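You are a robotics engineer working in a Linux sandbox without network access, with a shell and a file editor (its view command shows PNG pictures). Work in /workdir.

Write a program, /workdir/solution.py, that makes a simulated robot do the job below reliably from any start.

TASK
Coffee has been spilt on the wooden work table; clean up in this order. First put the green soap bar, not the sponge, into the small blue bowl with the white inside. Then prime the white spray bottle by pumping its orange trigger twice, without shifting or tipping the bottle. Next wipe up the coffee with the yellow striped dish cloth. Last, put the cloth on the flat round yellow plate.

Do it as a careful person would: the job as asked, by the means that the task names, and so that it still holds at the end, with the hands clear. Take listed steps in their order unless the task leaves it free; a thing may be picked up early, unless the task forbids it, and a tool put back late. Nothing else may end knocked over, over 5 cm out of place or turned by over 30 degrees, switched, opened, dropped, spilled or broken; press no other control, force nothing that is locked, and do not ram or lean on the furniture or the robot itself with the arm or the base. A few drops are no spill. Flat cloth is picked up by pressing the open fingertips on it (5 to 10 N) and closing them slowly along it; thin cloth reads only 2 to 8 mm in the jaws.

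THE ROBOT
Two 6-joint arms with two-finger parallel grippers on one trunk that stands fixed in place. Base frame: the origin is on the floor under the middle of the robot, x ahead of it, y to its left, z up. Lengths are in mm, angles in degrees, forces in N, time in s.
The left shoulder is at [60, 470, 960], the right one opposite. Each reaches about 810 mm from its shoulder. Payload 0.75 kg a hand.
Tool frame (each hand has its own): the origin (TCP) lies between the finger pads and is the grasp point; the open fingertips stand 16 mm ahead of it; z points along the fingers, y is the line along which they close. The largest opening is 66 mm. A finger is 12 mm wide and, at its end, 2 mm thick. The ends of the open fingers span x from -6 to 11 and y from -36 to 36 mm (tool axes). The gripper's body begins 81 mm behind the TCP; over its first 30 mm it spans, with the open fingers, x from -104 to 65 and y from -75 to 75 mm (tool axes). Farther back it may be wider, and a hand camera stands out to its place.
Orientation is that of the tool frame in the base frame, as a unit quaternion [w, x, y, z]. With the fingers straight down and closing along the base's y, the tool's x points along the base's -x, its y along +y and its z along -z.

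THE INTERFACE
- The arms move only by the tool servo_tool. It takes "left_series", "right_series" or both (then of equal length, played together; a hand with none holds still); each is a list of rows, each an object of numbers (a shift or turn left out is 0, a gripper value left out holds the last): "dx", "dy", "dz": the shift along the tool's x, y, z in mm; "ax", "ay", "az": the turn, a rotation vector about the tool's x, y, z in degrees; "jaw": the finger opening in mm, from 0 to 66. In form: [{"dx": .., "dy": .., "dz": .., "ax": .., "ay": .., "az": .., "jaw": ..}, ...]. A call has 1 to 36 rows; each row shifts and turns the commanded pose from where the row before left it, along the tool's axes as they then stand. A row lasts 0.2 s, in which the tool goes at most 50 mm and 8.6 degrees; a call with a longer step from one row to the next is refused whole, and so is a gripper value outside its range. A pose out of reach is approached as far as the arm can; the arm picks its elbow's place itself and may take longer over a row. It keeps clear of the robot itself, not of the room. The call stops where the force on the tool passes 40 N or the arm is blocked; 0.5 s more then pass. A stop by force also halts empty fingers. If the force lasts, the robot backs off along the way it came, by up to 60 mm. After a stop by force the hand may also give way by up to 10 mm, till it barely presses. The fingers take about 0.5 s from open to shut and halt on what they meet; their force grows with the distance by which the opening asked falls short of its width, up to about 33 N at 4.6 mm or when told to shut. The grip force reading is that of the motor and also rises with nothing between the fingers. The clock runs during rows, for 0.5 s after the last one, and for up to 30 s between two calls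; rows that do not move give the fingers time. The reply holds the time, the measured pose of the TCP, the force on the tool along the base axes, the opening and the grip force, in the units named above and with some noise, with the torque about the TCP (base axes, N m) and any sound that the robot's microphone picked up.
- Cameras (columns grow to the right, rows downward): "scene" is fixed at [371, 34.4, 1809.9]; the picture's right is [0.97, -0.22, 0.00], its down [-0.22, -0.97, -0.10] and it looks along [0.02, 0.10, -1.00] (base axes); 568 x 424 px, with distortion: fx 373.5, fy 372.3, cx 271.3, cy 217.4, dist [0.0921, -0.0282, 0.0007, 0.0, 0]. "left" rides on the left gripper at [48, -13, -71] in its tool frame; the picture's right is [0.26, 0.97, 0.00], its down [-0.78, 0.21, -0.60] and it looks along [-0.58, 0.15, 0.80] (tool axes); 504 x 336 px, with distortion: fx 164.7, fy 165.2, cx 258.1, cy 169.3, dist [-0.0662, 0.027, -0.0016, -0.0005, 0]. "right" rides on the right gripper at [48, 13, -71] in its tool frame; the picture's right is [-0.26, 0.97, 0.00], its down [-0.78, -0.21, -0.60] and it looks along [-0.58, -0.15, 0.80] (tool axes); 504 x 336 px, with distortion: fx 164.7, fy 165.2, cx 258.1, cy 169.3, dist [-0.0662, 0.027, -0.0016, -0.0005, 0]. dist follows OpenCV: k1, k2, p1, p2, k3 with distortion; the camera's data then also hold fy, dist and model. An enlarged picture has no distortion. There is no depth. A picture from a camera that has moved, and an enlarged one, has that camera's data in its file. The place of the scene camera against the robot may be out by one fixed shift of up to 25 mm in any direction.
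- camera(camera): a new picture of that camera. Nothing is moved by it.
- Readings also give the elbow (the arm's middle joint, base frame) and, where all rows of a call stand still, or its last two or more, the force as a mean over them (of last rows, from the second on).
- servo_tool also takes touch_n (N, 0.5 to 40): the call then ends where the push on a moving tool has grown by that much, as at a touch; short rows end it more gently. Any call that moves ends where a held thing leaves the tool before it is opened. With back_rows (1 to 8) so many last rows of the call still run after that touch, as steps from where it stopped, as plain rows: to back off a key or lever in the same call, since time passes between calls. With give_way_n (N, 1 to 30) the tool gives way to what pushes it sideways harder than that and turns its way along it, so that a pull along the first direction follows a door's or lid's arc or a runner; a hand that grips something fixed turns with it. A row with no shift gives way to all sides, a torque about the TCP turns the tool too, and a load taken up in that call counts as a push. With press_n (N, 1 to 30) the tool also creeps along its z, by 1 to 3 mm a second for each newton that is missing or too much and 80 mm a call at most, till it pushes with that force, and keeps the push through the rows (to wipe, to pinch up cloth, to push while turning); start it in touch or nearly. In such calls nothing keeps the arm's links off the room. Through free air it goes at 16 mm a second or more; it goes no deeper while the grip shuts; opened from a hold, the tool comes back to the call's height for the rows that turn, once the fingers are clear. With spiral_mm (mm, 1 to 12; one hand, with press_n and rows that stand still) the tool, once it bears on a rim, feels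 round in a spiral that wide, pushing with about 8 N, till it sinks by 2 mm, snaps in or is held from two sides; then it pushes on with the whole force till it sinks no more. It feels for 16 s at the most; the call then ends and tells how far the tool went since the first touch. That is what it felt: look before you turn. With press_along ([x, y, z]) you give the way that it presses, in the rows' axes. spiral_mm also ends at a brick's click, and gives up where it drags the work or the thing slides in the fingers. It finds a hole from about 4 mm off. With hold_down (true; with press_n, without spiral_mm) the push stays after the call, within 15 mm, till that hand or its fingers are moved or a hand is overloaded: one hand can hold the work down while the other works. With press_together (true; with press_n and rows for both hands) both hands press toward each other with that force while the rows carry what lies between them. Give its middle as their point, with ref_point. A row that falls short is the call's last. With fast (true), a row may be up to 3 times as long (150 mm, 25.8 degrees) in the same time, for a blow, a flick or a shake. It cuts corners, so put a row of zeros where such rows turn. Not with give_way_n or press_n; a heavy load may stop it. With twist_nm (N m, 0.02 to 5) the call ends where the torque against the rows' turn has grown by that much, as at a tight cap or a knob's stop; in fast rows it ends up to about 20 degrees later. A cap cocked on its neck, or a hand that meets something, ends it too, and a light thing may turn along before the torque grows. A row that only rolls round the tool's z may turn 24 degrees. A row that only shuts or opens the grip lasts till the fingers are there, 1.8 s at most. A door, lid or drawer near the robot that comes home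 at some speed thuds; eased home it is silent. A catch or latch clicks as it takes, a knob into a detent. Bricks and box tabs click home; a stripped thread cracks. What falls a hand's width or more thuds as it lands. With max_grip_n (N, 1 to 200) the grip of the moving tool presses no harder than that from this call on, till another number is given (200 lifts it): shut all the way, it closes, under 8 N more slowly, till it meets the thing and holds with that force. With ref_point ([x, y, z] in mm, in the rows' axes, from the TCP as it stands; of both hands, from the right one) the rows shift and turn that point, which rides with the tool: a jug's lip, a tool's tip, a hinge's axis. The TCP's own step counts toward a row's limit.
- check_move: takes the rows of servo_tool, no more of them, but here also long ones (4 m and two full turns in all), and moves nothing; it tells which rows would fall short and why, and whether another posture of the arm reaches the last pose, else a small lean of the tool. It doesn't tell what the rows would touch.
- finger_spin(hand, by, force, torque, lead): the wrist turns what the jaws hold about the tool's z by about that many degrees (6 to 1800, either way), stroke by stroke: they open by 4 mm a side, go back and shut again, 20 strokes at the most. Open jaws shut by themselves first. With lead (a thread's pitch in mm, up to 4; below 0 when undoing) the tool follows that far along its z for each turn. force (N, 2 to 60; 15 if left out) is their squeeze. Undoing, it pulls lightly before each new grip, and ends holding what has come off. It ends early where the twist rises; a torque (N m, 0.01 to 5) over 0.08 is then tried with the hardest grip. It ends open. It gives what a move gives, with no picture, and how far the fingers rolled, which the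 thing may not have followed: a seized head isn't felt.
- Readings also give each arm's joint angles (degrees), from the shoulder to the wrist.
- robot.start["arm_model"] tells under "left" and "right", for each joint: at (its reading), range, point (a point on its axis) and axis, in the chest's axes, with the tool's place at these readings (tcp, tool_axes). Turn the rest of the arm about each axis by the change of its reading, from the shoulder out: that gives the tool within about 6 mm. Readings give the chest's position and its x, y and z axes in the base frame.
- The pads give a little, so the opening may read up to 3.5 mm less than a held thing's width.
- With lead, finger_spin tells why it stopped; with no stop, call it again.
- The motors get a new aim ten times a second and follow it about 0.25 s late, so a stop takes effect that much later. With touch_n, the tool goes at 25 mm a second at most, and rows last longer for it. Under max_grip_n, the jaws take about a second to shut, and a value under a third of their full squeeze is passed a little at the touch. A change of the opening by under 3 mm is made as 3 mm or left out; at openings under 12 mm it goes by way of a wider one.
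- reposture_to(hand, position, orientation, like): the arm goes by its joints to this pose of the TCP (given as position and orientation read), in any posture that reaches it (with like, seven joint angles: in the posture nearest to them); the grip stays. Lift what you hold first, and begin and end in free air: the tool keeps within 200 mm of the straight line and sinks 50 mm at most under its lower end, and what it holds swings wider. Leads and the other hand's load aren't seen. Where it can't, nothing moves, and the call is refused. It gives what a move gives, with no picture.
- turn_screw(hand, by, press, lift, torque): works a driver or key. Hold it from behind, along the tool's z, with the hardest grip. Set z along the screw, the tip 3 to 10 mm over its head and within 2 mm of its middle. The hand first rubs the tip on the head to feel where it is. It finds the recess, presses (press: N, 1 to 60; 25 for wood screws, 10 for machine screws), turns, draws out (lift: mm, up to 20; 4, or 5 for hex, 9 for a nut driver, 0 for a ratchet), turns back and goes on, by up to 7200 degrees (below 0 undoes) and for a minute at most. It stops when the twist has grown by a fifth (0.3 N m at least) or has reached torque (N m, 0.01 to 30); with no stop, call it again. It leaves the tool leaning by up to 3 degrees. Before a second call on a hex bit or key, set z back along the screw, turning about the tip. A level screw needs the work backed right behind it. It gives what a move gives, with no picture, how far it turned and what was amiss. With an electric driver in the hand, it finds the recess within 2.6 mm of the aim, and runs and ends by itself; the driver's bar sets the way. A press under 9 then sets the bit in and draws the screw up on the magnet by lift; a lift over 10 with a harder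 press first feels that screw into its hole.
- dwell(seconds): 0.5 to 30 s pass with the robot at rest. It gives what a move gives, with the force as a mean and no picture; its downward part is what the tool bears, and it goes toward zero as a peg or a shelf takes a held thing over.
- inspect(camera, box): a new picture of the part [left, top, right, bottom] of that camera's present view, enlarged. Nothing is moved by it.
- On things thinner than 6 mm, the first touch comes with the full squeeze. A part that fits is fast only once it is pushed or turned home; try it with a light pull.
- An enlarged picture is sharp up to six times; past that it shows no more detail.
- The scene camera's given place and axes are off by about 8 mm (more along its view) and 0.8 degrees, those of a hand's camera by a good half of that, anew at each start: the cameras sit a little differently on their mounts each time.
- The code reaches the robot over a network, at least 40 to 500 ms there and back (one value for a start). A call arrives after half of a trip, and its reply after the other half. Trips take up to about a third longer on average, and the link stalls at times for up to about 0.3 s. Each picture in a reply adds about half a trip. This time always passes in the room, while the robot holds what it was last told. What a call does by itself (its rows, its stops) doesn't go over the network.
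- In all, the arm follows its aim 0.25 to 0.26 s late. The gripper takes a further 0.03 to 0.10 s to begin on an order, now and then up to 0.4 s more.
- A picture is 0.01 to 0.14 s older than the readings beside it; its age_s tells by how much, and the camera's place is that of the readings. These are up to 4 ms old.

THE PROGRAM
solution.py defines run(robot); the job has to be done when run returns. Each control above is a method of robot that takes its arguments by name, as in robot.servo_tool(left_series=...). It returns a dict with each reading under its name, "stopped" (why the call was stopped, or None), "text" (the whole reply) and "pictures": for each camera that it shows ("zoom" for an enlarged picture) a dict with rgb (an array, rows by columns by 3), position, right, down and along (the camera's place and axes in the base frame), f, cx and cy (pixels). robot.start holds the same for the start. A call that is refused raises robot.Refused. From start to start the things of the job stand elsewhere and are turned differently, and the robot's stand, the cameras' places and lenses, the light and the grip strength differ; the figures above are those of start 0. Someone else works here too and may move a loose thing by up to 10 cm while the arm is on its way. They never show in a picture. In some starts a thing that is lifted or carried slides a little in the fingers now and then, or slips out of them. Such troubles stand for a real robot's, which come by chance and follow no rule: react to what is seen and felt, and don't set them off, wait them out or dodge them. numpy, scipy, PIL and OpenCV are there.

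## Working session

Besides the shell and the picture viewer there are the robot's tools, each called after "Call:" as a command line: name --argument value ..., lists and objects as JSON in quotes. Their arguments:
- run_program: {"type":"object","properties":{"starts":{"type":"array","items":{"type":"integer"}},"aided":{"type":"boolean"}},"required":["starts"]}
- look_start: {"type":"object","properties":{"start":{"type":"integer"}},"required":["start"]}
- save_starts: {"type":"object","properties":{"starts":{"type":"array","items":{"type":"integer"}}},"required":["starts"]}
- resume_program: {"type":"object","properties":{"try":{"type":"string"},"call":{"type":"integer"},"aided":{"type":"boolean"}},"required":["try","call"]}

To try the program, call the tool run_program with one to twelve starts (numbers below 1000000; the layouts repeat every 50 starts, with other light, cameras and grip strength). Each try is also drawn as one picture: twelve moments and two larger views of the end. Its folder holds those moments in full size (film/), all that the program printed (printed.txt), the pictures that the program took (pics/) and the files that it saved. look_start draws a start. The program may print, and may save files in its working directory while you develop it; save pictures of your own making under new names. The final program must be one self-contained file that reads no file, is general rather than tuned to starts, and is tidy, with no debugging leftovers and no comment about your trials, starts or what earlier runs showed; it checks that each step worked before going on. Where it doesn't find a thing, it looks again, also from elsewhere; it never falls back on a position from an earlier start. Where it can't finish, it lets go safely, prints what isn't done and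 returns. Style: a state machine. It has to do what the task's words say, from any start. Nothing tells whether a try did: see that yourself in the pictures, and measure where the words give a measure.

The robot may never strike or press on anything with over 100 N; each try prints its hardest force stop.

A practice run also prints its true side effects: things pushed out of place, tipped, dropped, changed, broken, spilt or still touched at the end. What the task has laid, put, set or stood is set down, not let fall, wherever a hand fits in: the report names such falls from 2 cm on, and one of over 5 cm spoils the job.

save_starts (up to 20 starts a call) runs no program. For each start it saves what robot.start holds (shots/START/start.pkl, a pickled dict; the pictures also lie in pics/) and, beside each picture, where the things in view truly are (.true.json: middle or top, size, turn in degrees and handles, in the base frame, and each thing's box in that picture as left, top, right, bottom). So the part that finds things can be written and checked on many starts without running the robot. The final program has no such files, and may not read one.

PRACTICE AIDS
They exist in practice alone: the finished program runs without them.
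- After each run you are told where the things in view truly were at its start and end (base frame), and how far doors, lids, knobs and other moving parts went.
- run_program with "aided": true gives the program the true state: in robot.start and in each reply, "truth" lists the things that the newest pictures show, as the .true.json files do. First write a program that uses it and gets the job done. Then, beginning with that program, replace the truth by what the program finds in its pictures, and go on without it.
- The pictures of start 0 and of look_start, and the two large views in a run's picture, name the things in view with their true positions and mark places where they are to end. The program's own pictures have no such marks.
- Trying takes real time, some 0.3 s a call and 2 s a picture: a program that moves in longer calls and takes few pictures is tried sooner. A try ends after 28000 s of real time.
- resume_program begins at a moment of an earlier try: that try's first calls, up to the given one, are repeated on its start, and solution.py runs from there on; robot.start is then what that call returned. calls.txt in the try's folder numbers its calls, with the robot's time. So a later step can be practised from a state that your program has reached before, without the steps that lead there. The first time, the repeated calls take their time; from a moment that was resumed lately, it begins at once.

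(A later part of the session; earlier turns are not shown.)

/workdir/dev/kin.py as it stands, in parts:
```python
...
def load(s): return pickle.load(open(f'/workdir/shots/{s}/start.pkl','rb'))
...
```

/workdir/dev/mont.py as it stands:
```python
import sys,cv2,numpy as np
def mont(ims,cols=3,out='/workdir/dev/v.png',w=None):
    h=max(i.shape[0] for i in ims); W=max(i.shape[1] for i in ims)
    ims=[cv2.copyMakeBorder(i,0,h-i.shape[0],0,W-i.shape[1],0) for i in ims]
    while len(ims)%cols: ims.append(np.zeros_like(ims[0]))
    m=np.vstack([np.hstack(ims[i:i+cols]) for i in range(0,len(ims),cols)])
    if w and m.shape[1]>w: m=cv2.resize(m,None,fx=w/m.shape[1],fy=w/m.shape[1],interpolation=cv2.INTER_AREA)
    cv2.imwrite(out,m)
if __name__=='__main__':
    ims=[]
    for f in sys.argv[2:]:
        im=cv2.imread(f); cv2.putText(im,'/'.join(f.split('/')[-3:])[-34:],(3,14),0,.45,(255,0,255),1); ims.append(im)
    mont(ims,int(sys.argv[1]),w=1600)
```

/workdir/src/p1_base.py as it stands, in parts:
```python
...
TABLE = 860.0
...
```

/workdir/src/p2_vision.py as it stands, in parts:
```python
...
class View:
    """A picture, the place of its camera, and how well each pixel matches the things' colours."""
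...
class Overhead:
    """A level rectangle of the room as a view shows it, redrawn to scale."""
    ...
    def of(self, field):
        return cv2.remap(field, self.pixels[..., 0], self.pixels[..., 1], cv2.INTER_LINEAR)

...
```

```bash
cd /workdir; grep -v "truth\|find_" runs/015_start0/log.txt | cut -c1-215 | sed -n '38,160p'
```

```text
  59.7 #38 l put_soap/lay_down/touch_down/move_by P=[446.1 197.6 927.1] e=[ 3.  -1.5 15. ] F=[ 1.  0. 18.] q=[ 35  16  97   4  51 -14] j=54.2 
  61.5 #39 l put_soap/lay_down/set_jaw P=[444.9 198.4 919. ] e=[ 1.8 -0.7  6.9] F=[ 2. -2.  7.] q=[ 35  17  98   4  51 -14] j=66.1 
  64.1 #40 l put_soap/lay_down/move_by P=[ 437.5  204.5 1014.4] e=[ -0.6  -0.5 -16.6] F=[ -1.  -1. -10.] q=[ 35  12  86   4  70 -13] j=66.1 
  67.0 #41 l survey/park/travel/move P=[ 169.1  235.2 1016.9] e=[-0.9  0.2 -3.1] F=[  7. -13.   2.] q=[ 68 -17 117  -1  81   6] j=66.1 
  67.0    scene v7
  72.2 #43 l prime/roll_over/travel/move P=[ 415.1  160.8 1107.6] e=[-1.2  2.   6.6] F=[-1. -1.  6.] q=[  66    7  113 -102   71   35] j=66.1 
  75.8 #44 l prime/move P=[ 450.7  159.3 1066.8] e=[-0.6 -0.1  5.8] F=[ 1. -4.  6.] q=[  60   14  113 -110   68  -45] j=66.1 
  75.8    look v8  shift=[ 5.8  7.3 -0.4] twist=[ 0.5 -1.3  4.1] P=[ 448.6  160.  1062.1] level=-0.3 mount=[ 37.9  -9.6 -65. ] 0.91 white=[252. 255. 255.]
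  75.8    fit [ 607.5  176.  1072.2] -89.0 0.59
  79.6 #46 l prime/move P=[ 516.6  159.2 1065.3] e=[-1.1 -0.2  1.1] F=[-12.  13.   1.] q=[  52   19  103 -113   60  -46] j=66.1 
  81.1 #47 l prime/trim P=[ 540.9  160.7 1064.8] e=[-3.   0.6  1.6] F=[-13.  13.   1.] q=[  49   21  100 -115   57  -47] j=66.1 
  82.4 #48 l prime/trim P=[ 558.8  160.  1064. ] e=[-1.9  0.4  1.4] F=[-14.  12.   2.] q=[  47   24   97 -116   56  -46] j=66.1 
  82.4    look v9  shift=[ 7.1  9.  -0.4] twist=[ 0.4 -0.9  3.6] P=[ 560.1  161.7 1064. ] level=0.8 mount=[ 37.9  -9.6 -65. ] 0.91 white=[239. 248. 255.]
  82.4    fit [ 601.   177.  1071.8] -89.0 0.73
  85.5 #50 l prime/trim P=[ 560.4  161.4 1062.2] e=[-0.8  0.5 -0.2] F=[-10.  10.   0.] q=[  47   24   97 -116   55  -48] j=66.1 
  86.7 #51 l prime/trim P=[ 564.6  162.4 1064.5] e=[-2.5  1.5  0.5] F=[-13.  12.   0.] q=[  47   24   96 -115   54  -48] j=66.1 
  86.7    look v10  shift=[ 6.7  8.3 -0.3] twist=[ 0.5 -0.8  3.6] P=[ 564.2  161.7 1064.6] level=0.2 mount=[ 37.9  -9.6 -65. ] 0.91 white=[244. 253. 255.]
  86.7    fit [ 600.2  176.5 1071.2] -89.0 0.72
  89.7 #53 l prime/trim P=[ 573.   161.3 1064.3] e=[-1.   1.8  1.5] F=[-13.  13.   1.] q=[  46   25   94 -115   54  -48] j=66.1 
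  90.9 #54 l prime/trim P=[ 577.2  160.4 1063.9] e=[-1.4  1.1  2.2] F=[-14.  12.   1.] q=[  46   25   93 -115   53  -49] j=66.1 
  92.1 #55 l prime/trim P=[ 583.8  162.1 1062.2] e=[-2.1  2.   1.1] F=[-14.  12.   1.] q=[  45   26   92 -116   53  -49] j=66.1 
  93.3 #56 l prime/trim P=[ 589.9  160.3 1063.8] e=[-2.8  1.   1.6] F=[-15.  13.   0.] q=[  45   27   91 -116   52  -49] j=66.1 
  94.5 #57 l prime/trim P=[ 595.3  161.3 1063.7] e=[-3.  1.  2.] F=[-14.  13.  -0.] q=[  44   28   90 -116   51  -50] j=66.1 
  96.7 #58 l prime/pump P=[ 596.6  167.6 1063.1] e=[-1.5 -0.7  1.9] F=[-8.  8.  3.] q=[  44   28   89 -114   52  -52] j=47.2  heard=click
  98.9 #59 l prime/pump P=[ 597.3  161.  1063.1] e=[-1.1  0.7  1.4] F=[-6.  4.  2.] q=[  44   28   89 -115   51  -50] j=65.8 
 101.6 #60 l prime/pump P=[ 597.   166.5 1062.3] e=[-1.2 -1.8  1.1] F=[-6.  5.  2.] q=[  44   28   89 -114   52  -52] j=46.5  heard=click
 103.8 #61 l prime/pump P=[ 596.9  158.7 1063.4] e=[-1.6 -1.6  1.7] F=[-7.  4.  2.] q=[  44   28   89 -116   51  -50] j=66.1 
 106.2 #62 l prime/back_out/move_by P=[ 553.7  156.3 1056.3] e=[  5.2  -3.4 -15.4] F=[ 14. -14.  -4.] q=[  48   24   97 -114   56  -49] j=66.1 
 108.3 #63 l prime/back_out/move_by P=[ 452.1  155.6 1081. ] e=[  3.6  -2.8 -10.7] F=[ 10. -14.  -4.] q=[  60   12  110 -107   66  -51] j=66.1 
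 111.9 #64 l survey/park/roll_over/travel/move P=[ 424.6  151.7 1089. ] e=[  2.5  -3.4 -11. ] F=[ 5. -8. -6.] q=[  65   10  111 -102   70   35] j=66.1 
 115.8 #65 l survey/park/travel/move P=[ 170.1  231.7 1018. ] e=[ 0.1 -3.3 -2. ] F=[  5. -15.   2.] q=[ 68 -16 115  -1  82   7] j=66.1 
 115.8    scene v11
 120.7 #67 r take_cloth/travel/move P=[ 506.4 -115.6  982.6] e=[-6.7  0.4  5.7] F=[-15. -15.  -6.] q=[ 44  31  63 -18  68  48] j=66.1 
 120.7    look v12  shift=[9.2 9.7 6. ] twist=[ 1.9 -3.7 -3.9] P=[ 515.6 -105.9  988.6] level=-2.9 mount=[ 53.8  17.  -72.3] 0.97 white=[217. 201. 191.]
 124.2 #69 r take_cloth/travel/move P=[ 548.5 -111.2  982.1] e=[-4.   1.7  5.2] F=[-19. -16.  -6.] q=[ 40  38  52 -12  72  45] j=66.1 
 124.2    look v13  shift=[9.2 9.4 5.4] twist=[ 2.3 -3.5 -3.5] P=[ 548.5 -111.5  981.5] level=0.4 mount=[ 53.8  17.  -72.3] 0.97 white=[199. 184. 176.]
 127.8 #71 r take_cloth/trim P=[ 568.7 -113.3  938. ] e=[-1.9  1.3  6.4] F=[-2. -1.  4.] q=[ 38  42  52 -12  67  45] j=66.1 
 127.8    look v14  shift=[10.4  9.5  3.6] twist=[ 2.  -3.5 -4.1] P=[ 569.9 -113.2  936.2] level=0.4 mount=[ 53.8  17.  -72.3] 0.97 white=[222. 205. 197.]
 131.2 #73 r take_cloth/trim P=[ 569.1 -114.3  913.8] e=[ 0.6 -0.   8.3] F=[3. 2. 6.] q=[ 38  42  57 -13  63  46] j=66.1 
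 131.2    look v15  shift=[10.1 10.2  3.6] twist=[ 2.  -3.4 -4.3] P=[ 568.8 -113.6  913.8] level=0.2 mount=[ 53.8  17.  -72.3] 0.97 white=[197. 180. 171.]
 134.1 #75 r take_cloth/trim P=[ 566.  -111.8  899.2] e=[0.  1.1 8.6] F=[3. 2. 7.] q=[ 39  43  58 -14  62  48] j=66.1 
 134.1    look v16  shift=[10.1 10.5  3.8] twist=[ 2.  -3.4 -4.4] P=[ 566.  -111.5  899.4] level=-0.4 mount=[ 53.8  17.  -72.3] 0.97 white=[216. 198. 189.]
 136.9 #77 r take_cloth/trim P=[ 565.6 -110.7  890.5] e=[-0.9  3.3  8.2] F=[2. 4. 6.] q=[ 39  44  59 -14  60  48] j=66.1 
 138.1 #78 r take_cloth/touch_down/move_by P=[ 565.8 -110.5  887.4] e=[-0.7  3.5  8.1] F=[-0.  2.  5.] q=[ 39  44  59 -14  59  48] j=66.1 
 139.3 #79 r take_cloth/touch_down/move_by P=[ 565.2 -110.8  884.7] e=[-1.3  3.2  8.4] F=[2. 3. 5.] q=[ 39  44  60 -14  59  48] j=66.1 
 140.6 #80 r take_cloth/touch_down/move_by P=[ 566.  -110.5  883.5] e=[-0.5  3.5 10.2] F=[-4. -3.  6.] q=[ 39  44  60 -14  58  48] j=66.1 
 141.8 #81 r take_cloth/touch_down/move_by P=[ 567.2 -110.   882.9] e=[ 0.7  4.  12.6] F=[0. 2. 9.] q=[ 39  44  60 -14  58  48] j=66.1 
 143.0 #82 r take_cloth/touch_down/move_by P=[ 568.3 -109.5  882.8] e=[ 1.8  4.5 15.5] F=[ 8.  7. 12.] q=[ 39  44  60 -14  58  48] j=66.1 
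 144.3 #83 r take_cloth/touch_down/move_by P=[ 568.5 -109.4  882.8] e=[ 2.   4.6 18.5] F=[-1.  0. 12.] q=[ 39  44  60 -14  57  48] j=66.1 
 145.5 #84 r take_cloth/touch_down/move_by P=[ 569.4 -109.   882.7] e=[ 2.9  5.  21.4] F=[ 4.  6. 14.] q=[ 39  44  60 -14  57  48] j=66.1 
 155.9 #85 r take_cloth/set_jaw P=[ 570.4 -108.7  882.6] e=[ 3.9  5.3 21.3] F=[ 1.  2. 11.] q=[ 39  44  61 -14  56  49] j=9.1 
 159.1 #86 r wipe/slide/move P=[536.1 -22.2 887.7] e=[ 3.9 -1.6  9.8] F=[-16. -17.   1.] q=[42 45 58  3 49  2] j=3.1 
 162.2 #87 r wipe/slide/move P=[535.4  76.2 889.2] e=[ 4.1 -0.9 12.9] F=[-20. -24.   3.] q=[48 59 35  3 48  2] j=3.1 
 165.2 #88 r wipe/slide/move P=[529.5  -8.5 887.7] e=[-2.7 12.1  9.8] F=[14. 17.  7.] q=[44 46 57  4 49  2] j=3.1 
 166.8 #89 r wipe/slide/move P=[513.  -20.7 887.9] e=[ 8.6  0.1 10. ] F=[19. 14.  8.] q=[44 41 66  4 45  1] j=3.1 
 169.8 #90 r wipe/slide/move P=[509.1  75.3 888.6] e=[ 4.9 -2.5 11.4] F=[-19. -26.   1.] q=[50 58 36  3 54  2] j=3.1 
 172.9 #91 r wipe/slide/move P=[501.3  -8.5 887.7] e=[-3.1 12.3  9.8] F=[12. 18. 10.] q=[45 41 66  4 45  1] j=3.1 
 175.1 #92 r wipe/slide/move P=[557.5 -14.6 887.8] e=[-2.6  5.8  9.9] F=[-22. -17.   2.] q=[42 51 47  4 55  2] j=3.1 
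 178.2 #93 r wipe/slide/move P=[564.3  76.5 889.3] e=[ 5.9  0.  14. ] F=[5. 3. 8.] q=[47 63 29  4 46  1] j=3.1 
 181.3 #94 r wipe/slide/move P=[556.8  -6.5 887.8] e=[-3.3 13.9  9.9] F=[15. 19.  8.] q=[42 52 46  4 54  2] j=3.1 
 184.7 #95 r wipe/slide/move P=[ 531.8 -124.4  886.9] e=[ 0.3 10.3  9. ] F=[15. 13.  8.] q=[35 31 84  6 37 -1] j=3.1 
 184.7    close_up v17
 188.0 #97 r hand_over/move_by P=[ 529.5 -133.3  985.4] e=[ -2.    1.4 -22.5] F=[ 1.  1. -9.] q=[34 26 72  4 58  1] j=3.1 
 190.9 #98 r hand_over/travel/move P=[ 441.4  -44.7 1073.9] e=[ 1.4 -3.2  2.3] F=[-18. -11.  -7.] q=[ 37  23  66  36  69 -56] j=3.1 
 190.9    look v18  shift=[ 3.9 11.3 -2.7] twist=[ 2.   3.8 -3.1] P=[ 435.2  -43.9 1067.4] level=1.1 mount=[ 53.8  17.  -72.3] 0.97 white=[243. 240. 239.]
 196.7 #100 l hand_over/travel/move P=[ 437.6  101.7 1016.1] e=[-2.4  1.7  1.1] F=[-15.   5.   3.] q=[  26   24  105  106   69 -128] j=66.1 
 196.7    look v19 NOFIX shift=[ 6.7  8.3 -0.3] twist=[ 0.5 -0.8  3.6] P=[ 437.6  101.7 1016.1] level=-0.2 mount=[ 37.9  -9.6 -65. ] 0.91 white=[216. 211. 213.]
 199.2 #102 l hand_over/trim P=[ 436.3   36.5 1008.7] e=[-1.3  2.1  0.2] F=[-14.  10.   3.] q=[  33   30   97  111   63 -128] j=66.1 
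 199.2    look v20 NOFIX shift=[ 6.7  8.3 -0.3] twist=[ 0.5 -0.8  3.6] P=[ 436.3   36.5 1008.7] level=0.2 mount=[ 37.9  -9.6 -65. ] 0.91 white=[218. 212. 214.]
 201.1 #104 l hand_over/trim P=[ 434.2    2.  1010.4] e=[-2.4  3.   1.1] F=[-14.  13.   2.] q=[  37   32   92  112   59 -127] j=66.1 
 201.1    look v21 NOFIX shift=[ 6.7  8.3 -0.3] twist=[ 0.5 -0.8  3.6] P=[ 434.2    2.  1010.4] level=0.2 mount=[ 37.9  -9.6 -65. ] 0.91 white=[228. 222. 224.]
 203.2 #106 l hand_over/trim P=[ 436.5  -34.7 1009.2] e=[-1.1  2.1  0.8] F=[-15.  14.   2.] q=[  40   36   84  113   56 -124] j=66.1 
 203.2    look v22 NOFIX shift=[ 6.7  8.3 -0.3] twist=[ 0.5 -0.8  3.6] P=[ 436.5  -34.7 1009.2] level=0.0 mount=[ 37.9  -9.6 -65. ] 0.91 white=[223. 217. 219.]
 205.8 #108 l hand_over/set_jaw P=[ 436.8  -35.9 1008.9] e=[-0.8  0.9  0.5] F=[-8.  7.  3.] q=[  40   37   84  113   55 -124] j=0.0 
 207.8 #109 l recover/set_jaw P=[ 437.5  -36.1 1009.1] e=[-0.1  0.7  0.7] F=[-9.  8.  3.] q=[  40   37   84  113   55 -124] j=66.1 
 209.0 #110 r recover/move P=[ 436.4  -43.8 1065.7] e=[ 1.2  0.1 -1.7] F=[9. 7. 6.] q=[ 37  23  66  37  69 -56] j=3.1 
 211.4 #111 r recover/travel/move P=[ 465.1  -74.7 1049. ] e=[  1.7   1.6 -16.7] F=[ 7.  6. -5.] q=[41 17 75  8 54 -2] j=3.1 
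 213.8 #112 r recover/travel/move P=[ 568.4 -107.8 1066.8] e=[-2.   0.9  1.1] F=[-16. -14.  -8.] q=[ 40  46  20 -15  89  39] j=3.1 
 216.4 #113 r recover/lay_down/trim P=[ 570.3 -110.2  910.9] e=[ -2.1  -0.6 -10.6] F=[12. 10.  3.] q=[ 40  41  59 -20  58  51] j=2.8 
 217.6 #114 r recover/lay_down/trim P=[ 570.2 -107.7  907.9] e=[ -2.4   0.4 -13.2] F=[ 8.  8. -0.] q=[ 40  41  60 -20  57  51] j=2.8 
 218.8 #115 r recover/lay_down/trim P=[ 569.7 -106.7  899.4] e=[ -3.1   2.4 -14.4] F=[15. 14.  1.] q=[ 40  41  62 -20  54  51] j=2.8 
 220.0 #116 r recover/lay_down/touch_down/move_by P=[ 570.2 -106.4  899.8] e=[ -2.6   2.7 -11. ] F=[11. 10.  2.] q=[ 40  41  62 -20  54  51] j=2.8 
 221.3 #117 r recover/lay_down/touch_down/move_by P=[ 570.8 -106.5  898.9] e=[-2.   2.6 -8.9] F=[13. 11.  1.] q=[ 40  41  62 -20  54  51] j=2.8 
 222.5 #118 r recover/lay_down/touch_down/move_by P=[ 571.3 -106.2  898.8] e=[-1.5  2.9 -6. ] F=[9. 7. 2.] q=[ 40  41  62 -20  53  51] j=2.8 
 223.7 #119 r recover/lay_down/touch_down/move_by P=[ 571.  -106.3  896.1] e=[-1.8  2.8 -5.7] F=[9. 8. 3.] q=[ 40  41  63 -21  53  51] j=2.8 
 224.9 #120 r recover/lay_down/touch_down/move_by P=[ 571.7 -106.3  896.3] e=[-1.1  2.8 -2.5] F=[7. 7. 4.] q=[ 40  41  63 -21  52  52] j=2.8 
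 227.0 #121 r recover/lay_down/set_jaw P=[ 571.9 -106.4  895.5] e=[-0.9  2.7 -3.3] F=[-3. -3. -0.] q=[ 40  41  63 -21  52  52] j=66.1 
 229.6 #122 r recover/lay_down/move_by P=[ 561.4 -109.9  990.8] e=[  1.3  -0.8 -25.1] F=[ 2.  0. -8.] q=[ 40  37  51 -18  69  46] j=66.1 
 231.2 #123 r recover/set_jaw P=[ 561.3 -109.8  992. ] e=[  1.2  -0.7 -23.9] F=[ 4.  2. -7.] q=[ 40  37  51 -18  69  46] j=66.1 
 235.0 #124 l survey/park/travel/move P=[ 173.5  234.2 1017.4] e=[ 3.5 -0.8 -2.6] F=[  7. -14.   3.] q=[ 67 -16 115  -1  82   6] j=66.1 
 238.8 #125 r survey/park/travel/move P=[ 172.4 -231.1 1018.4] e=[ 2.4  3.9 -1.6] F=[ 7. 10.  2.] q=[ 63 -22 120   2  78   1] j=66.1 
 238.8    scene v23
 244.3 #127 l take_cloth/travel/move P=[495.3 -79.3 976.6] e=[-18.   14.3   2.2] F=[-14.  18.  -2.] q=[53 59 18 -1 65  4] j=66.1  left hand out of reach, approached as far as the arm can=row 16 (row 16: the arm is s
 244.3    look v24  shift=[10.1  2.3  3.8] twist=[ 0.4 -1.   3.2] P=[498.7 -85.3 980.7] level=0.3 mount=[ 37.9  -9.6 -65. ] 0.91 white=[208. 203. 205.]
 247.5 #129 l recover/set_jaw P=[499.4 -85.2 980.3] e=[-17.3  14.4   1.8] F=[-9. 12. -1.] q=[53 60 17 -1 66  4] j=66.1 
 249.3 #130 r recover/set_jaw P=[ 171.2 -232.6 1017.4] e=[ 1.2  2.4 -2.6] F=[3. 6. 1.] q=[ 63 -23 120   2  78   1] j=66.1 
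 253.8 #131 l survey/park/travel/move P=[ 161.1  249.8 1037.6] e=[-8.9 14.8 17.6] F=[  7. -13.   4.] q=[ 68 -20 116   0  87   6] j=66.1 
 253.8    scene v25
 259.4 #133 l take_cloth/travel/move P=[496.3 -75.9 976.4] e=[-20.9  15.8   2. ] F=[-22.  30.  -6.] q=[52 52 31 -2 59  4] j=66.1 
 259.4    look v26  shift=[9.2 1.8 4.8] twist=[ 0.1 -1.1  3.1] P=[495.4 -76.4 977.4] level=0.7 mount=[ 37.9  -9.6 -65. ] 0.91 white=[205. 202. 204.]
 262.4 #135 l take_cloth/trim P=[526.1 -84.4 939.2] e=[-25.1  17.3   6.8] F=[-12.  14.   0.] q=[51 64 16 -1 60  4] j=66.1  left hand out of reach, approached as far as the arm can=row 3 (row 3: the arm is stretched;
 262.4    look v27  shift=[11.   2.9  4.3] twist=[ 0.6 -1.   3.2] P=[527.9 -83.3 938.7] level=-0.5 mount=[ 37.9  -9.6 -65. ] 0.91 white=[211. 207. 211.]
 265.1 #137 l take_cloth/trim P=[530.2 -81.  889.1] e=[-25.2  22.3 -13.5] F=[ 20. -25.   1.] q=[51 64 26 -2 52  5] j=66.1 
 265.1    look v28 NOFIX shift=[11.   2.9  4.3] twist=[ 0.6 -1.   3.2] P=[530.2 -81.  889.1] level=0.2 mount=[ 37.9  -9.6 -65. ] 0.91 white=[209. 204. 207.]
 267.1 #139 l take_cloth/trim P=[532.7 -84.8 900.8] e=[-22.8  23.5  -9.1] F=[ 16. -20.   1.] q=[51 64 24 -1 52  5] j=66.1 
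 267.1    look v29  shift=[9.7 2.6 3.4] twist=[ 0.3 -0.9  3. ] P=[531.4 -85.1 899.9] level=-0.0 mount=[ 37.9  -9.6 -65. ] 0.91 white=[211. 206. 208.]
 269.4 #141 l take_cloth/trim P=[528.9 -86.5 887.5] e=[-24.2  22.9 -10. ] F=[ 20. -24.   1.] q=[51 63 27 -2 49  5] j=66.1 
 270.7 #142 l take_cloth/touch_down/move_by P=[528.7 -86.8 883.9] e=[-24.4  22.6 -10.6] F=[ 25. -30.   2.] q=[51 63 28 -2 48  5] j=65.8 
 271.9 #143 l take_cloth/touch_down/move_by P=[528.7 -86.8 884.2] e=[-24.4  22.6  -7.3] F=[ 6. -6. -0.] q=[51 63 28 -2 48  5] j=65.8 
 273.1 #144 l take_cloth/touch_down/move_by P=[529.5 -87.8 884.9] e=[-23.6  21.6  -3.6] F=[ 16. -20.   2.] q=[51 63 28 -2 48  5] j=66.1 
 274.3 #145 l take_cloth/touch_down/move_by P=[529.1 -87.6 883.3] e=[-24.   21.8  -2.2] F=[ 22. -27.   4.] q=[51 63 30 -2 46  6] j=65.8 
 275.5 #146 l take_cloth/touch_down/move_by P=[529.  -87.5 883.2] e=[-24.1  21.9   0.7] F=[ 23. -27.   5.] q=[51 62 31 -2 46  6] j=65.8 
 276.9 #147 l take_cloth/touch_down/move_by P=[529.2 -87.6 883.3] e=[-23.9  21.8   3.8] F=[ 14. -17.   4.] q=[51 62 31 -2 45  6] j=66.1 
 294.4 #148 l take_cloth/set_jaw P=[528.6 -87.5 883.7] e=[-24.5  21.9   4.2] F=[ 6. -9.  3.] q=[51 62 31 -2 46  5] j=4.9 
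 296.9 #149 l put_cloth/move P=[516.5 -76.5 956.4] e=[ -12.1   11.  -113.6] F=[-1.  2. -8.] q=[51 62 17 -2 64  5] j=4.5  left hand out of reach, approached as far as the arm can=row 8 (row 8: the arm is stretched; s
 298.2 #150 l recover/lay_down/trim P=[524.7 -89.2 953.1] e=[-3.9 -1.7 29.4] F=[-5.  5.  3.] q=[51 65 13 -1 61  4] j=4.5 
 299.4 #151 l recover/lay_down/trim P=[528.6 -88.7 907.9] e=[-3.9 -2.9 25.6] F=[ 13. -18.  -5.] q=[51 67 17 -1 57  4] j=4.5  left hand out of reach, approached as far as the arm can=row 2 (row 2: the arm is stretche
 300.6 #152 l recover/lay_down/trim P=[528.7 -85.9 899.1] e=[-3.8 -1.3 23. ] F=[ 24. -28.  -2.] q=[51 65 22 -1 54  4] j=4.5 
 302.0 #153 l recover/lay_down/touch_down/move_by P=[529.  -86.3 898.2] e=[-3.5 -1.7 25.1] F=[ 23. -28.  -2.] q=[51 65 23 -1 53  4] j=4.5 
 304.1 #154 l recover/lay_down/set_jaw P=[528.4 -86.3 896.9] e=[-4.1 -1.7 23.8] F=[ 24. -28.  -2.] q=[51 64 24 -1 53  4] j=66.1 
 306.5 #155 l recover/lay_down/move_by P=[ 514.   -67.6 1020.7] e=[-5.8  2.  35. ] F=[-3.  4.  0.] q=[51 58 13 -1 68  4] j=66.1  left hand out of reach, approached as far as the arm can=row 8 (row 8: the arm is stre
 308.1 #156 l recover/set_jaw P=[ 514.3  -68.  1024.3] e=[-5.5  1.6 38.6] F=[-3.  3.  0.] q=[51 58 13 -1 68  4] j=66.1 
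 309.7 #157 r recover/set_jaw P=[ 170.4 -233.7 1019.4] e=[ 0.4  1.3 -0.6] F=[ 1.  3. -1.] q=[ 63 -23 120   2  78   1] j=66.1 
```

View /workdir/runs/015_start0/film.png

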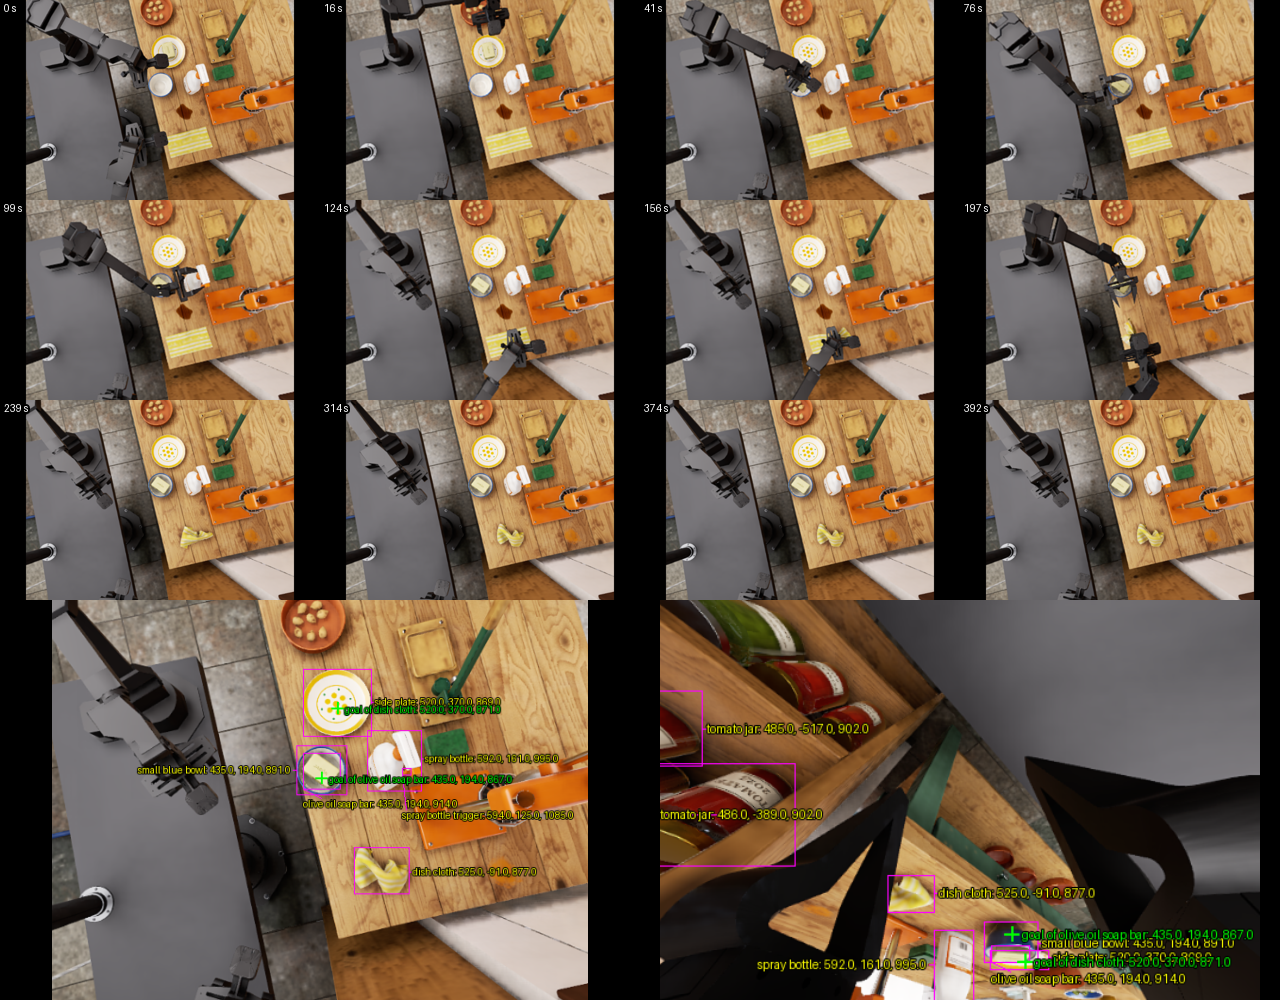

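```bash
cd /workdir; cat > dev/views.py <<'E'
import sys,pickle; sys.path.insert(0,'/workdir/dev')
import cv2,numpy as np,glob
from mont import mont
def get(run,i):
    d=glob.glob(f'/workdir/runs/{run}*')[0]
    return pickle.load(open(f'{d}/view{int(i):03d}.pkl','rb'))
if __name__=='__main__':
    ims=[]
    for a in sys.argv[2:]:
        if ':' in a: run,a=a.split(':')
        v=get(run,a); im=v['rgb'][...,::-1].copy()
        if im.shape[1]!=504: im=cv2.resize(im,None,fx=min(504/im.shape[1],376/im.shape[0]),fy=min(504/im.shape[1],376/im.shape[0]),interpolation=cv2.INTER_AREA)
        cv2.putText(im,f"{run}:{a} {v['tag']}",(3,14),0,.45,(255,0,255),1); ims.append(im)
    mont(ims,int(sys.argv[1]),w=1520)
E
python3 dev/views.py 3 015:12 13 17 18 19 20 21 22 23; grep "find_cloth" runs/015_start0/log.txt | head -12; sed -n '/hand_over/,$p' runs/015_start0/log.txt | grep -v "truth\|find_" | tail -32 | cut -c1-330
```

```text
   9.4    find_cloth [ 519.5 -116.9  868. ] n=5900 depth=53 []
  67.0    find_cloth [ 519.5 -116.9  868. ] n=5902 depth=53 []
 115.8    find_cloth [ 519.5 -116.9  868. ] n=5905 depth=53 []
 120.7    find_cloth [ 559.5 -112.9  868. ] n=3378 depth=51 []
 124.2    find_cloth [ 569.1 -114.4  868. ] n=2943 depth=44 []
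 127.8    find_cloth [ 572.3 -115.2  868. ] n=2695 depth=42 []
 131.2    find_cloth [ 569.7 -118.   868. ] n=2543 depth=44 []
 238.8    find_cloth [ 520.5 -102.9  868. ] n=999 depth=26 []
 244.3    find_cloth [545.6 -97.7 868. ] n=1688 depth=32 []
 253.8    find_cloth [ 523.2 -100.2  868. ] n=1102 depth=27 []
 259.4    find_cloth [537.8 -93.7 868. ] n=1682 depth=35 []
 262.4    find_cloth [ 542. -105.  868.] n=1289 depth=29 []
 327.1    scene v31
 332.7 #165 l take_cloth/travel/move P=[505.3 -71.  974. ] e=[ 4.1 -1.4 -0.4] F=[-23.  28.  -6.] q=[51 50 37  0 53  4] j=66.1 
 332.7    look v32  shift=[9.7 2.7 4.9] twist=[ 0.2 -1.1  3.1] P=[505.3 -70.9 975.5] level=-0.4 mount=[ 37.9  -9.6 -65. ] 0.91 white=[233. 229. 232.]
 338.1 #167 r take_cloth/travel/move P=[ 527.6 -102.5  986.9] e=[-16.5  13.   10. ] F=[-32. -20.  -3.] q=[ 43  31  63 -18  63  46] j=66.1 
 338.1    look v33  shift=[ 8.7 10.3  6. ] twist=[ 1.8 -3.5 -4.3] P=[ 532.4 -103.5  995.6] level=-0.9 mount=[ 53.8  17.  -72.3] 0.97 white=[193. 179. 173.]
 341.8 #169 r take_cloth/trim P=[539.2 -95.9 981.2] e=[0. 0. 0.] F=[10. 11.  5.] q=[ 42  34  60 -16  64  46] j=66.1 STOP stopped in row 3 (left hand): the arm was blocked (hand on the other arm); the commanded pose is now the measured one right hand out of reach, approached as far as the arm can=row 2 (row 2: the arm would meet 
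 343.4 #170 l recover/set_jaw P=[579.5  -3.  958.6] e=[ 78.3  66.5 -17.3] F=[-10.  11.  -4.] q=[44 52 36 -2 53  5] j=66.1 
 345.1 #171 r recover/set_jaw P=[539.3 -96.2 980.1] e=[ 0.1 -0.3 -1.1] F=[10.  9.  4.] q=[ 42  34  60 -16  64  46] j=66.1 
 346.4 #172 l survey/park/move_by P=[580.1  -1.  959.5] e=[0. 0. 0.] F=[ 20. -19.   5.] q=[43 53 33 -2 56  4] j=66.1 STOP stopped in row 3 (left hand): the force on the tool passed its limit at 40 N (the readings are from after the stop) (hand on the other arm); the commanded pose is now the measured one
 348.1 #173 l recover/set_jaw P=[579.9  -0.8 958.5] e=[-0.2  0.2 -1. ] F=[ 19. -18.   3.] q=[43 53 33 -2 56  4] j=66.1 
 349.6 #174 r recover/set_jaw P=[539.8 -97.4 989.3] e=[ 0.6 -1.5  8.1] F=[-12. -12.  -3.] q=[ 42  34  60 -16  64  47] j=66.1 
 351.0 #175 l survey/park/move_by P=[582.9   5.7 996.2] e=[ 2.8  6.7 -4.8] F=[-12.  13.  -8.] q=[43 58 15 -2 70  2] j=66.1  left hand out of reach, approached as far as the arm can=row 2 (row 2: the arm is stretched; short by 5.0 mm and 0.0 degrees)
 355.4 #176 l survey/park/travel/move P=[ 169.3  232.4 1018.3] e=[-0.7 -2.6 -1.7] F=[  7. -14.   2.] q=[ 68 -18 118  -1  80   7] j=66.1 
 359.3 #177 r survey/park/travel/move P=[ 171.2 -231.4 1016.8] e=[ 1.2  3.6 -3.2] F=[ 7. 12.  1.] q=[ 65 -18 118   1  83   5] j=66.1 
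 359.3    scene v34
 364.7 #179 l take_cloth/travel/move P=[494.3 -64.4 983.6] e=[-8.   2.7  7.8] F=[-9. 12. -1.] q=[52 59 15 -1 73  5] j=66.1  left hand out of reach, approached as far as the arm can=row 16 (row 16: the arm is stretched; short by 3.0 mm and 0.0 degrees)
 364.7    look v35  shift=[10.3  1.9  3.2] twist=[ 0.4 -0.9  3.3] P=[494.9 -65.2 981.9] level=0.2 mount=[ 37.9  -9.6 -65. ] 0.91 white=[230. 226. 228.]
 367.8 #181 l recover/set_jaw P=[495.4 -65.4 981.5] e=[-7.5  2.5  7.4] F=[-4.  5.  2.] q=[52 60 13 -1 74  5] j=66.1 
 369.4 #182 r recover/set_jaw P=[ 170.  -232.8 1016.7] e=[ 0.   2.2 -3.3] F=[ 4.  8. -1.] q=[ 65 -18 118   1  83   5] j=66.1 
 373.8 #183 l survey/park/travel/move P=[ 166.8  236.  1017.9] e=[-3.2  1.  -2.1] F=[  6. -12.   3.] q=[ 69 -19 118  -1  81   8] j=66.1 
 373.8    scene v36
 376.7 #185 l recover/set_jaw P=[ 166.4  236.5 1017.3] e=[-3.6  1.5 -2.7] F=[  6. -12.   2.] q=[ 69 -19 118  -1  81   8] j=66.1 
 378.4 #186 r recover/set_jaw P=[ 169.5 -233.1 1017.1] e=[-0.5  1.9 -2.9] F=[ 2.  6. -0.] q=[ 65 -18 118   1  83   5] j=66.1 
 378.4    scene v37
 381.4 #188 l recover/set_jaw P=[ 166.   237.1 1017.4] e=[-4.   2.1 -2.6] F=[ 5. -9.  0.] q=[ 69 -19 118  -1  81   8] j=66.1 
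 383.2 #189 r recover/set_jaw P=[ 169.3 -233.2 1017.3] e=[-0.7  1.8 -2.7] F=[ 4.  4. -0.] q=[ 65 -18 118   1  83   5] j=66.1 
 383.2    scene v38
 386.2 #191 l recover/set_jaw P=[ 165.7  237.5 1017.4] e=[-4.3  2.5 -2.6] F=[ 4. -7. -0.] q=[ 69 -19 119  -1  81   8] j=66.1 
 387.8 #192 r recover/set_jaw P=[ 169.1 -233.3 1017.4] e=[-0.9  1.7 -2.6] F=[ 2.  5. -1.] q=[ 65 -18 118   1  83   5] j=66.1 
 387.8    scene v39
 390.7 #194 l recover/set_jaw P=[ 165.6  238.  1017.2] e=[-4.4  3.  -2.8] F=[ 3. -6. -1.] q=[ 69 -19 119  -1  81   8] j=66.1 
 392.3 #195 r recover/set_jaw P=[ 169.  -233.4 1017.6] e=[-1.   1.6 -2.4] F=[ 2.  4. -1.] q=[ 65 -18 118   1  83   5] j=66.1 
```

View /workdir/dev/v.png

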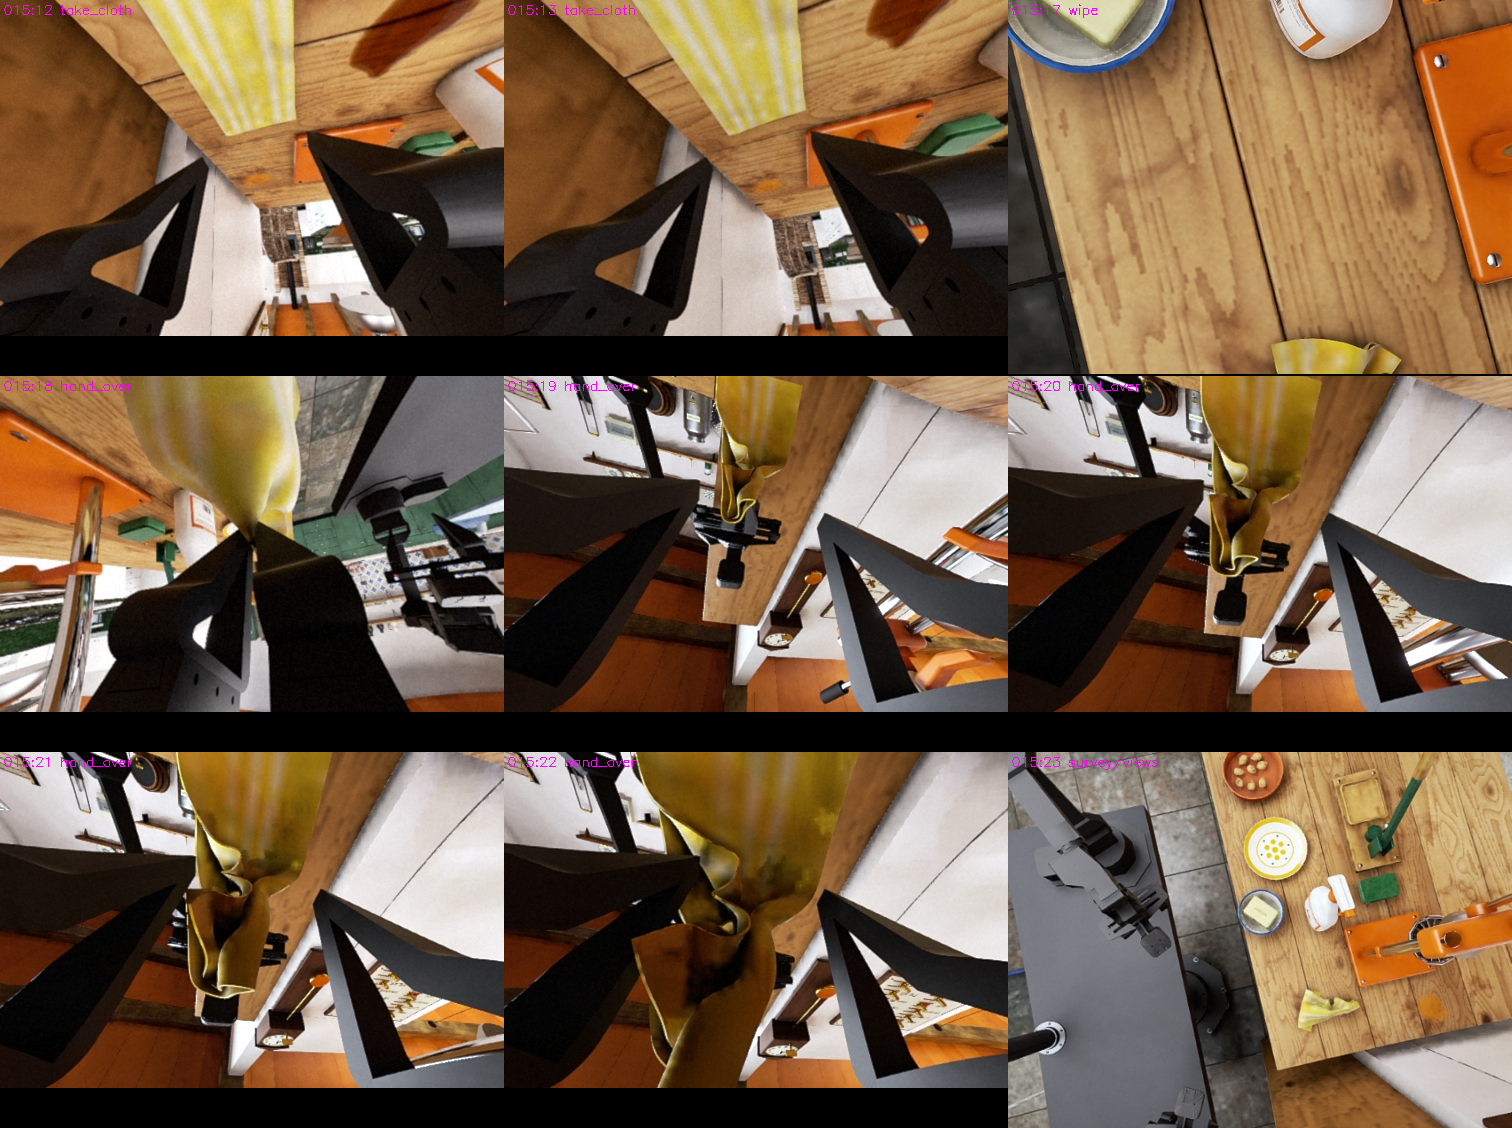

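```bash
cd /workdir; cat > dev/t4.py <<'E'
import sys; sys.path.insert(0,'/workdir/dev')
from t1 import *
from views import get
def view(run,i):
    d=get(run,i); L=d['lens']
    return View(dict(rgb=d['rgb'],position=d['origin'],right=d['axes'][:,0],down=d['axes'][:,1],along=d['axes'][:,2],f=L[0,0],fy=L[1,1],cx=L[0,2],cy=L[1,2],dist=d['dist']),d['white'])
if __name__=='__main__':
    run=sys.argv[1]; c=np.array([530,30,860.]); ims=[]
    def top(i): v=view(run,i); return Overhead(v,TABLE,c,170,.7).of(v.rgb).astype(np.float32)
    a=top(sys.argv[2]); ims.append(a[...,::-1].astype(np.uint8))
    for i in sys.argv[3:]:
        b=top(i); g=np.median((b+5)/(a+5),axis=(0,1)); r=cv2.GaussianBlur((b+5)/(a+5)/g,(0,0),1.5)
        print(i,g,np.percentile(r,[5,10,25,50],axis=(0,1)).round(2).tolist())
        ims+= [b[...,::-1].astype(np.uint8),np.clip(128+(r-1)*500,0,255).astype(np.uint8)[...,::-1]]
    mont(ims,3,w=1460)
E
cd dev; python3 t4.py 015 1 23 39
```

```text
23 [1. 1. 1.] [[0.78, 0.68, 0.59], [0.88, 0.8, 0.74], [0.97, 0.96, 0.96], [1.0, 1.0, 1.0]]
39 [1. 1. 1.] [[0.77, 0.66, 0.58], [0.86, 0.78, 0.74], [0.97, 0.96, 0.96], [1.0, 1.0, 1.0]]
```

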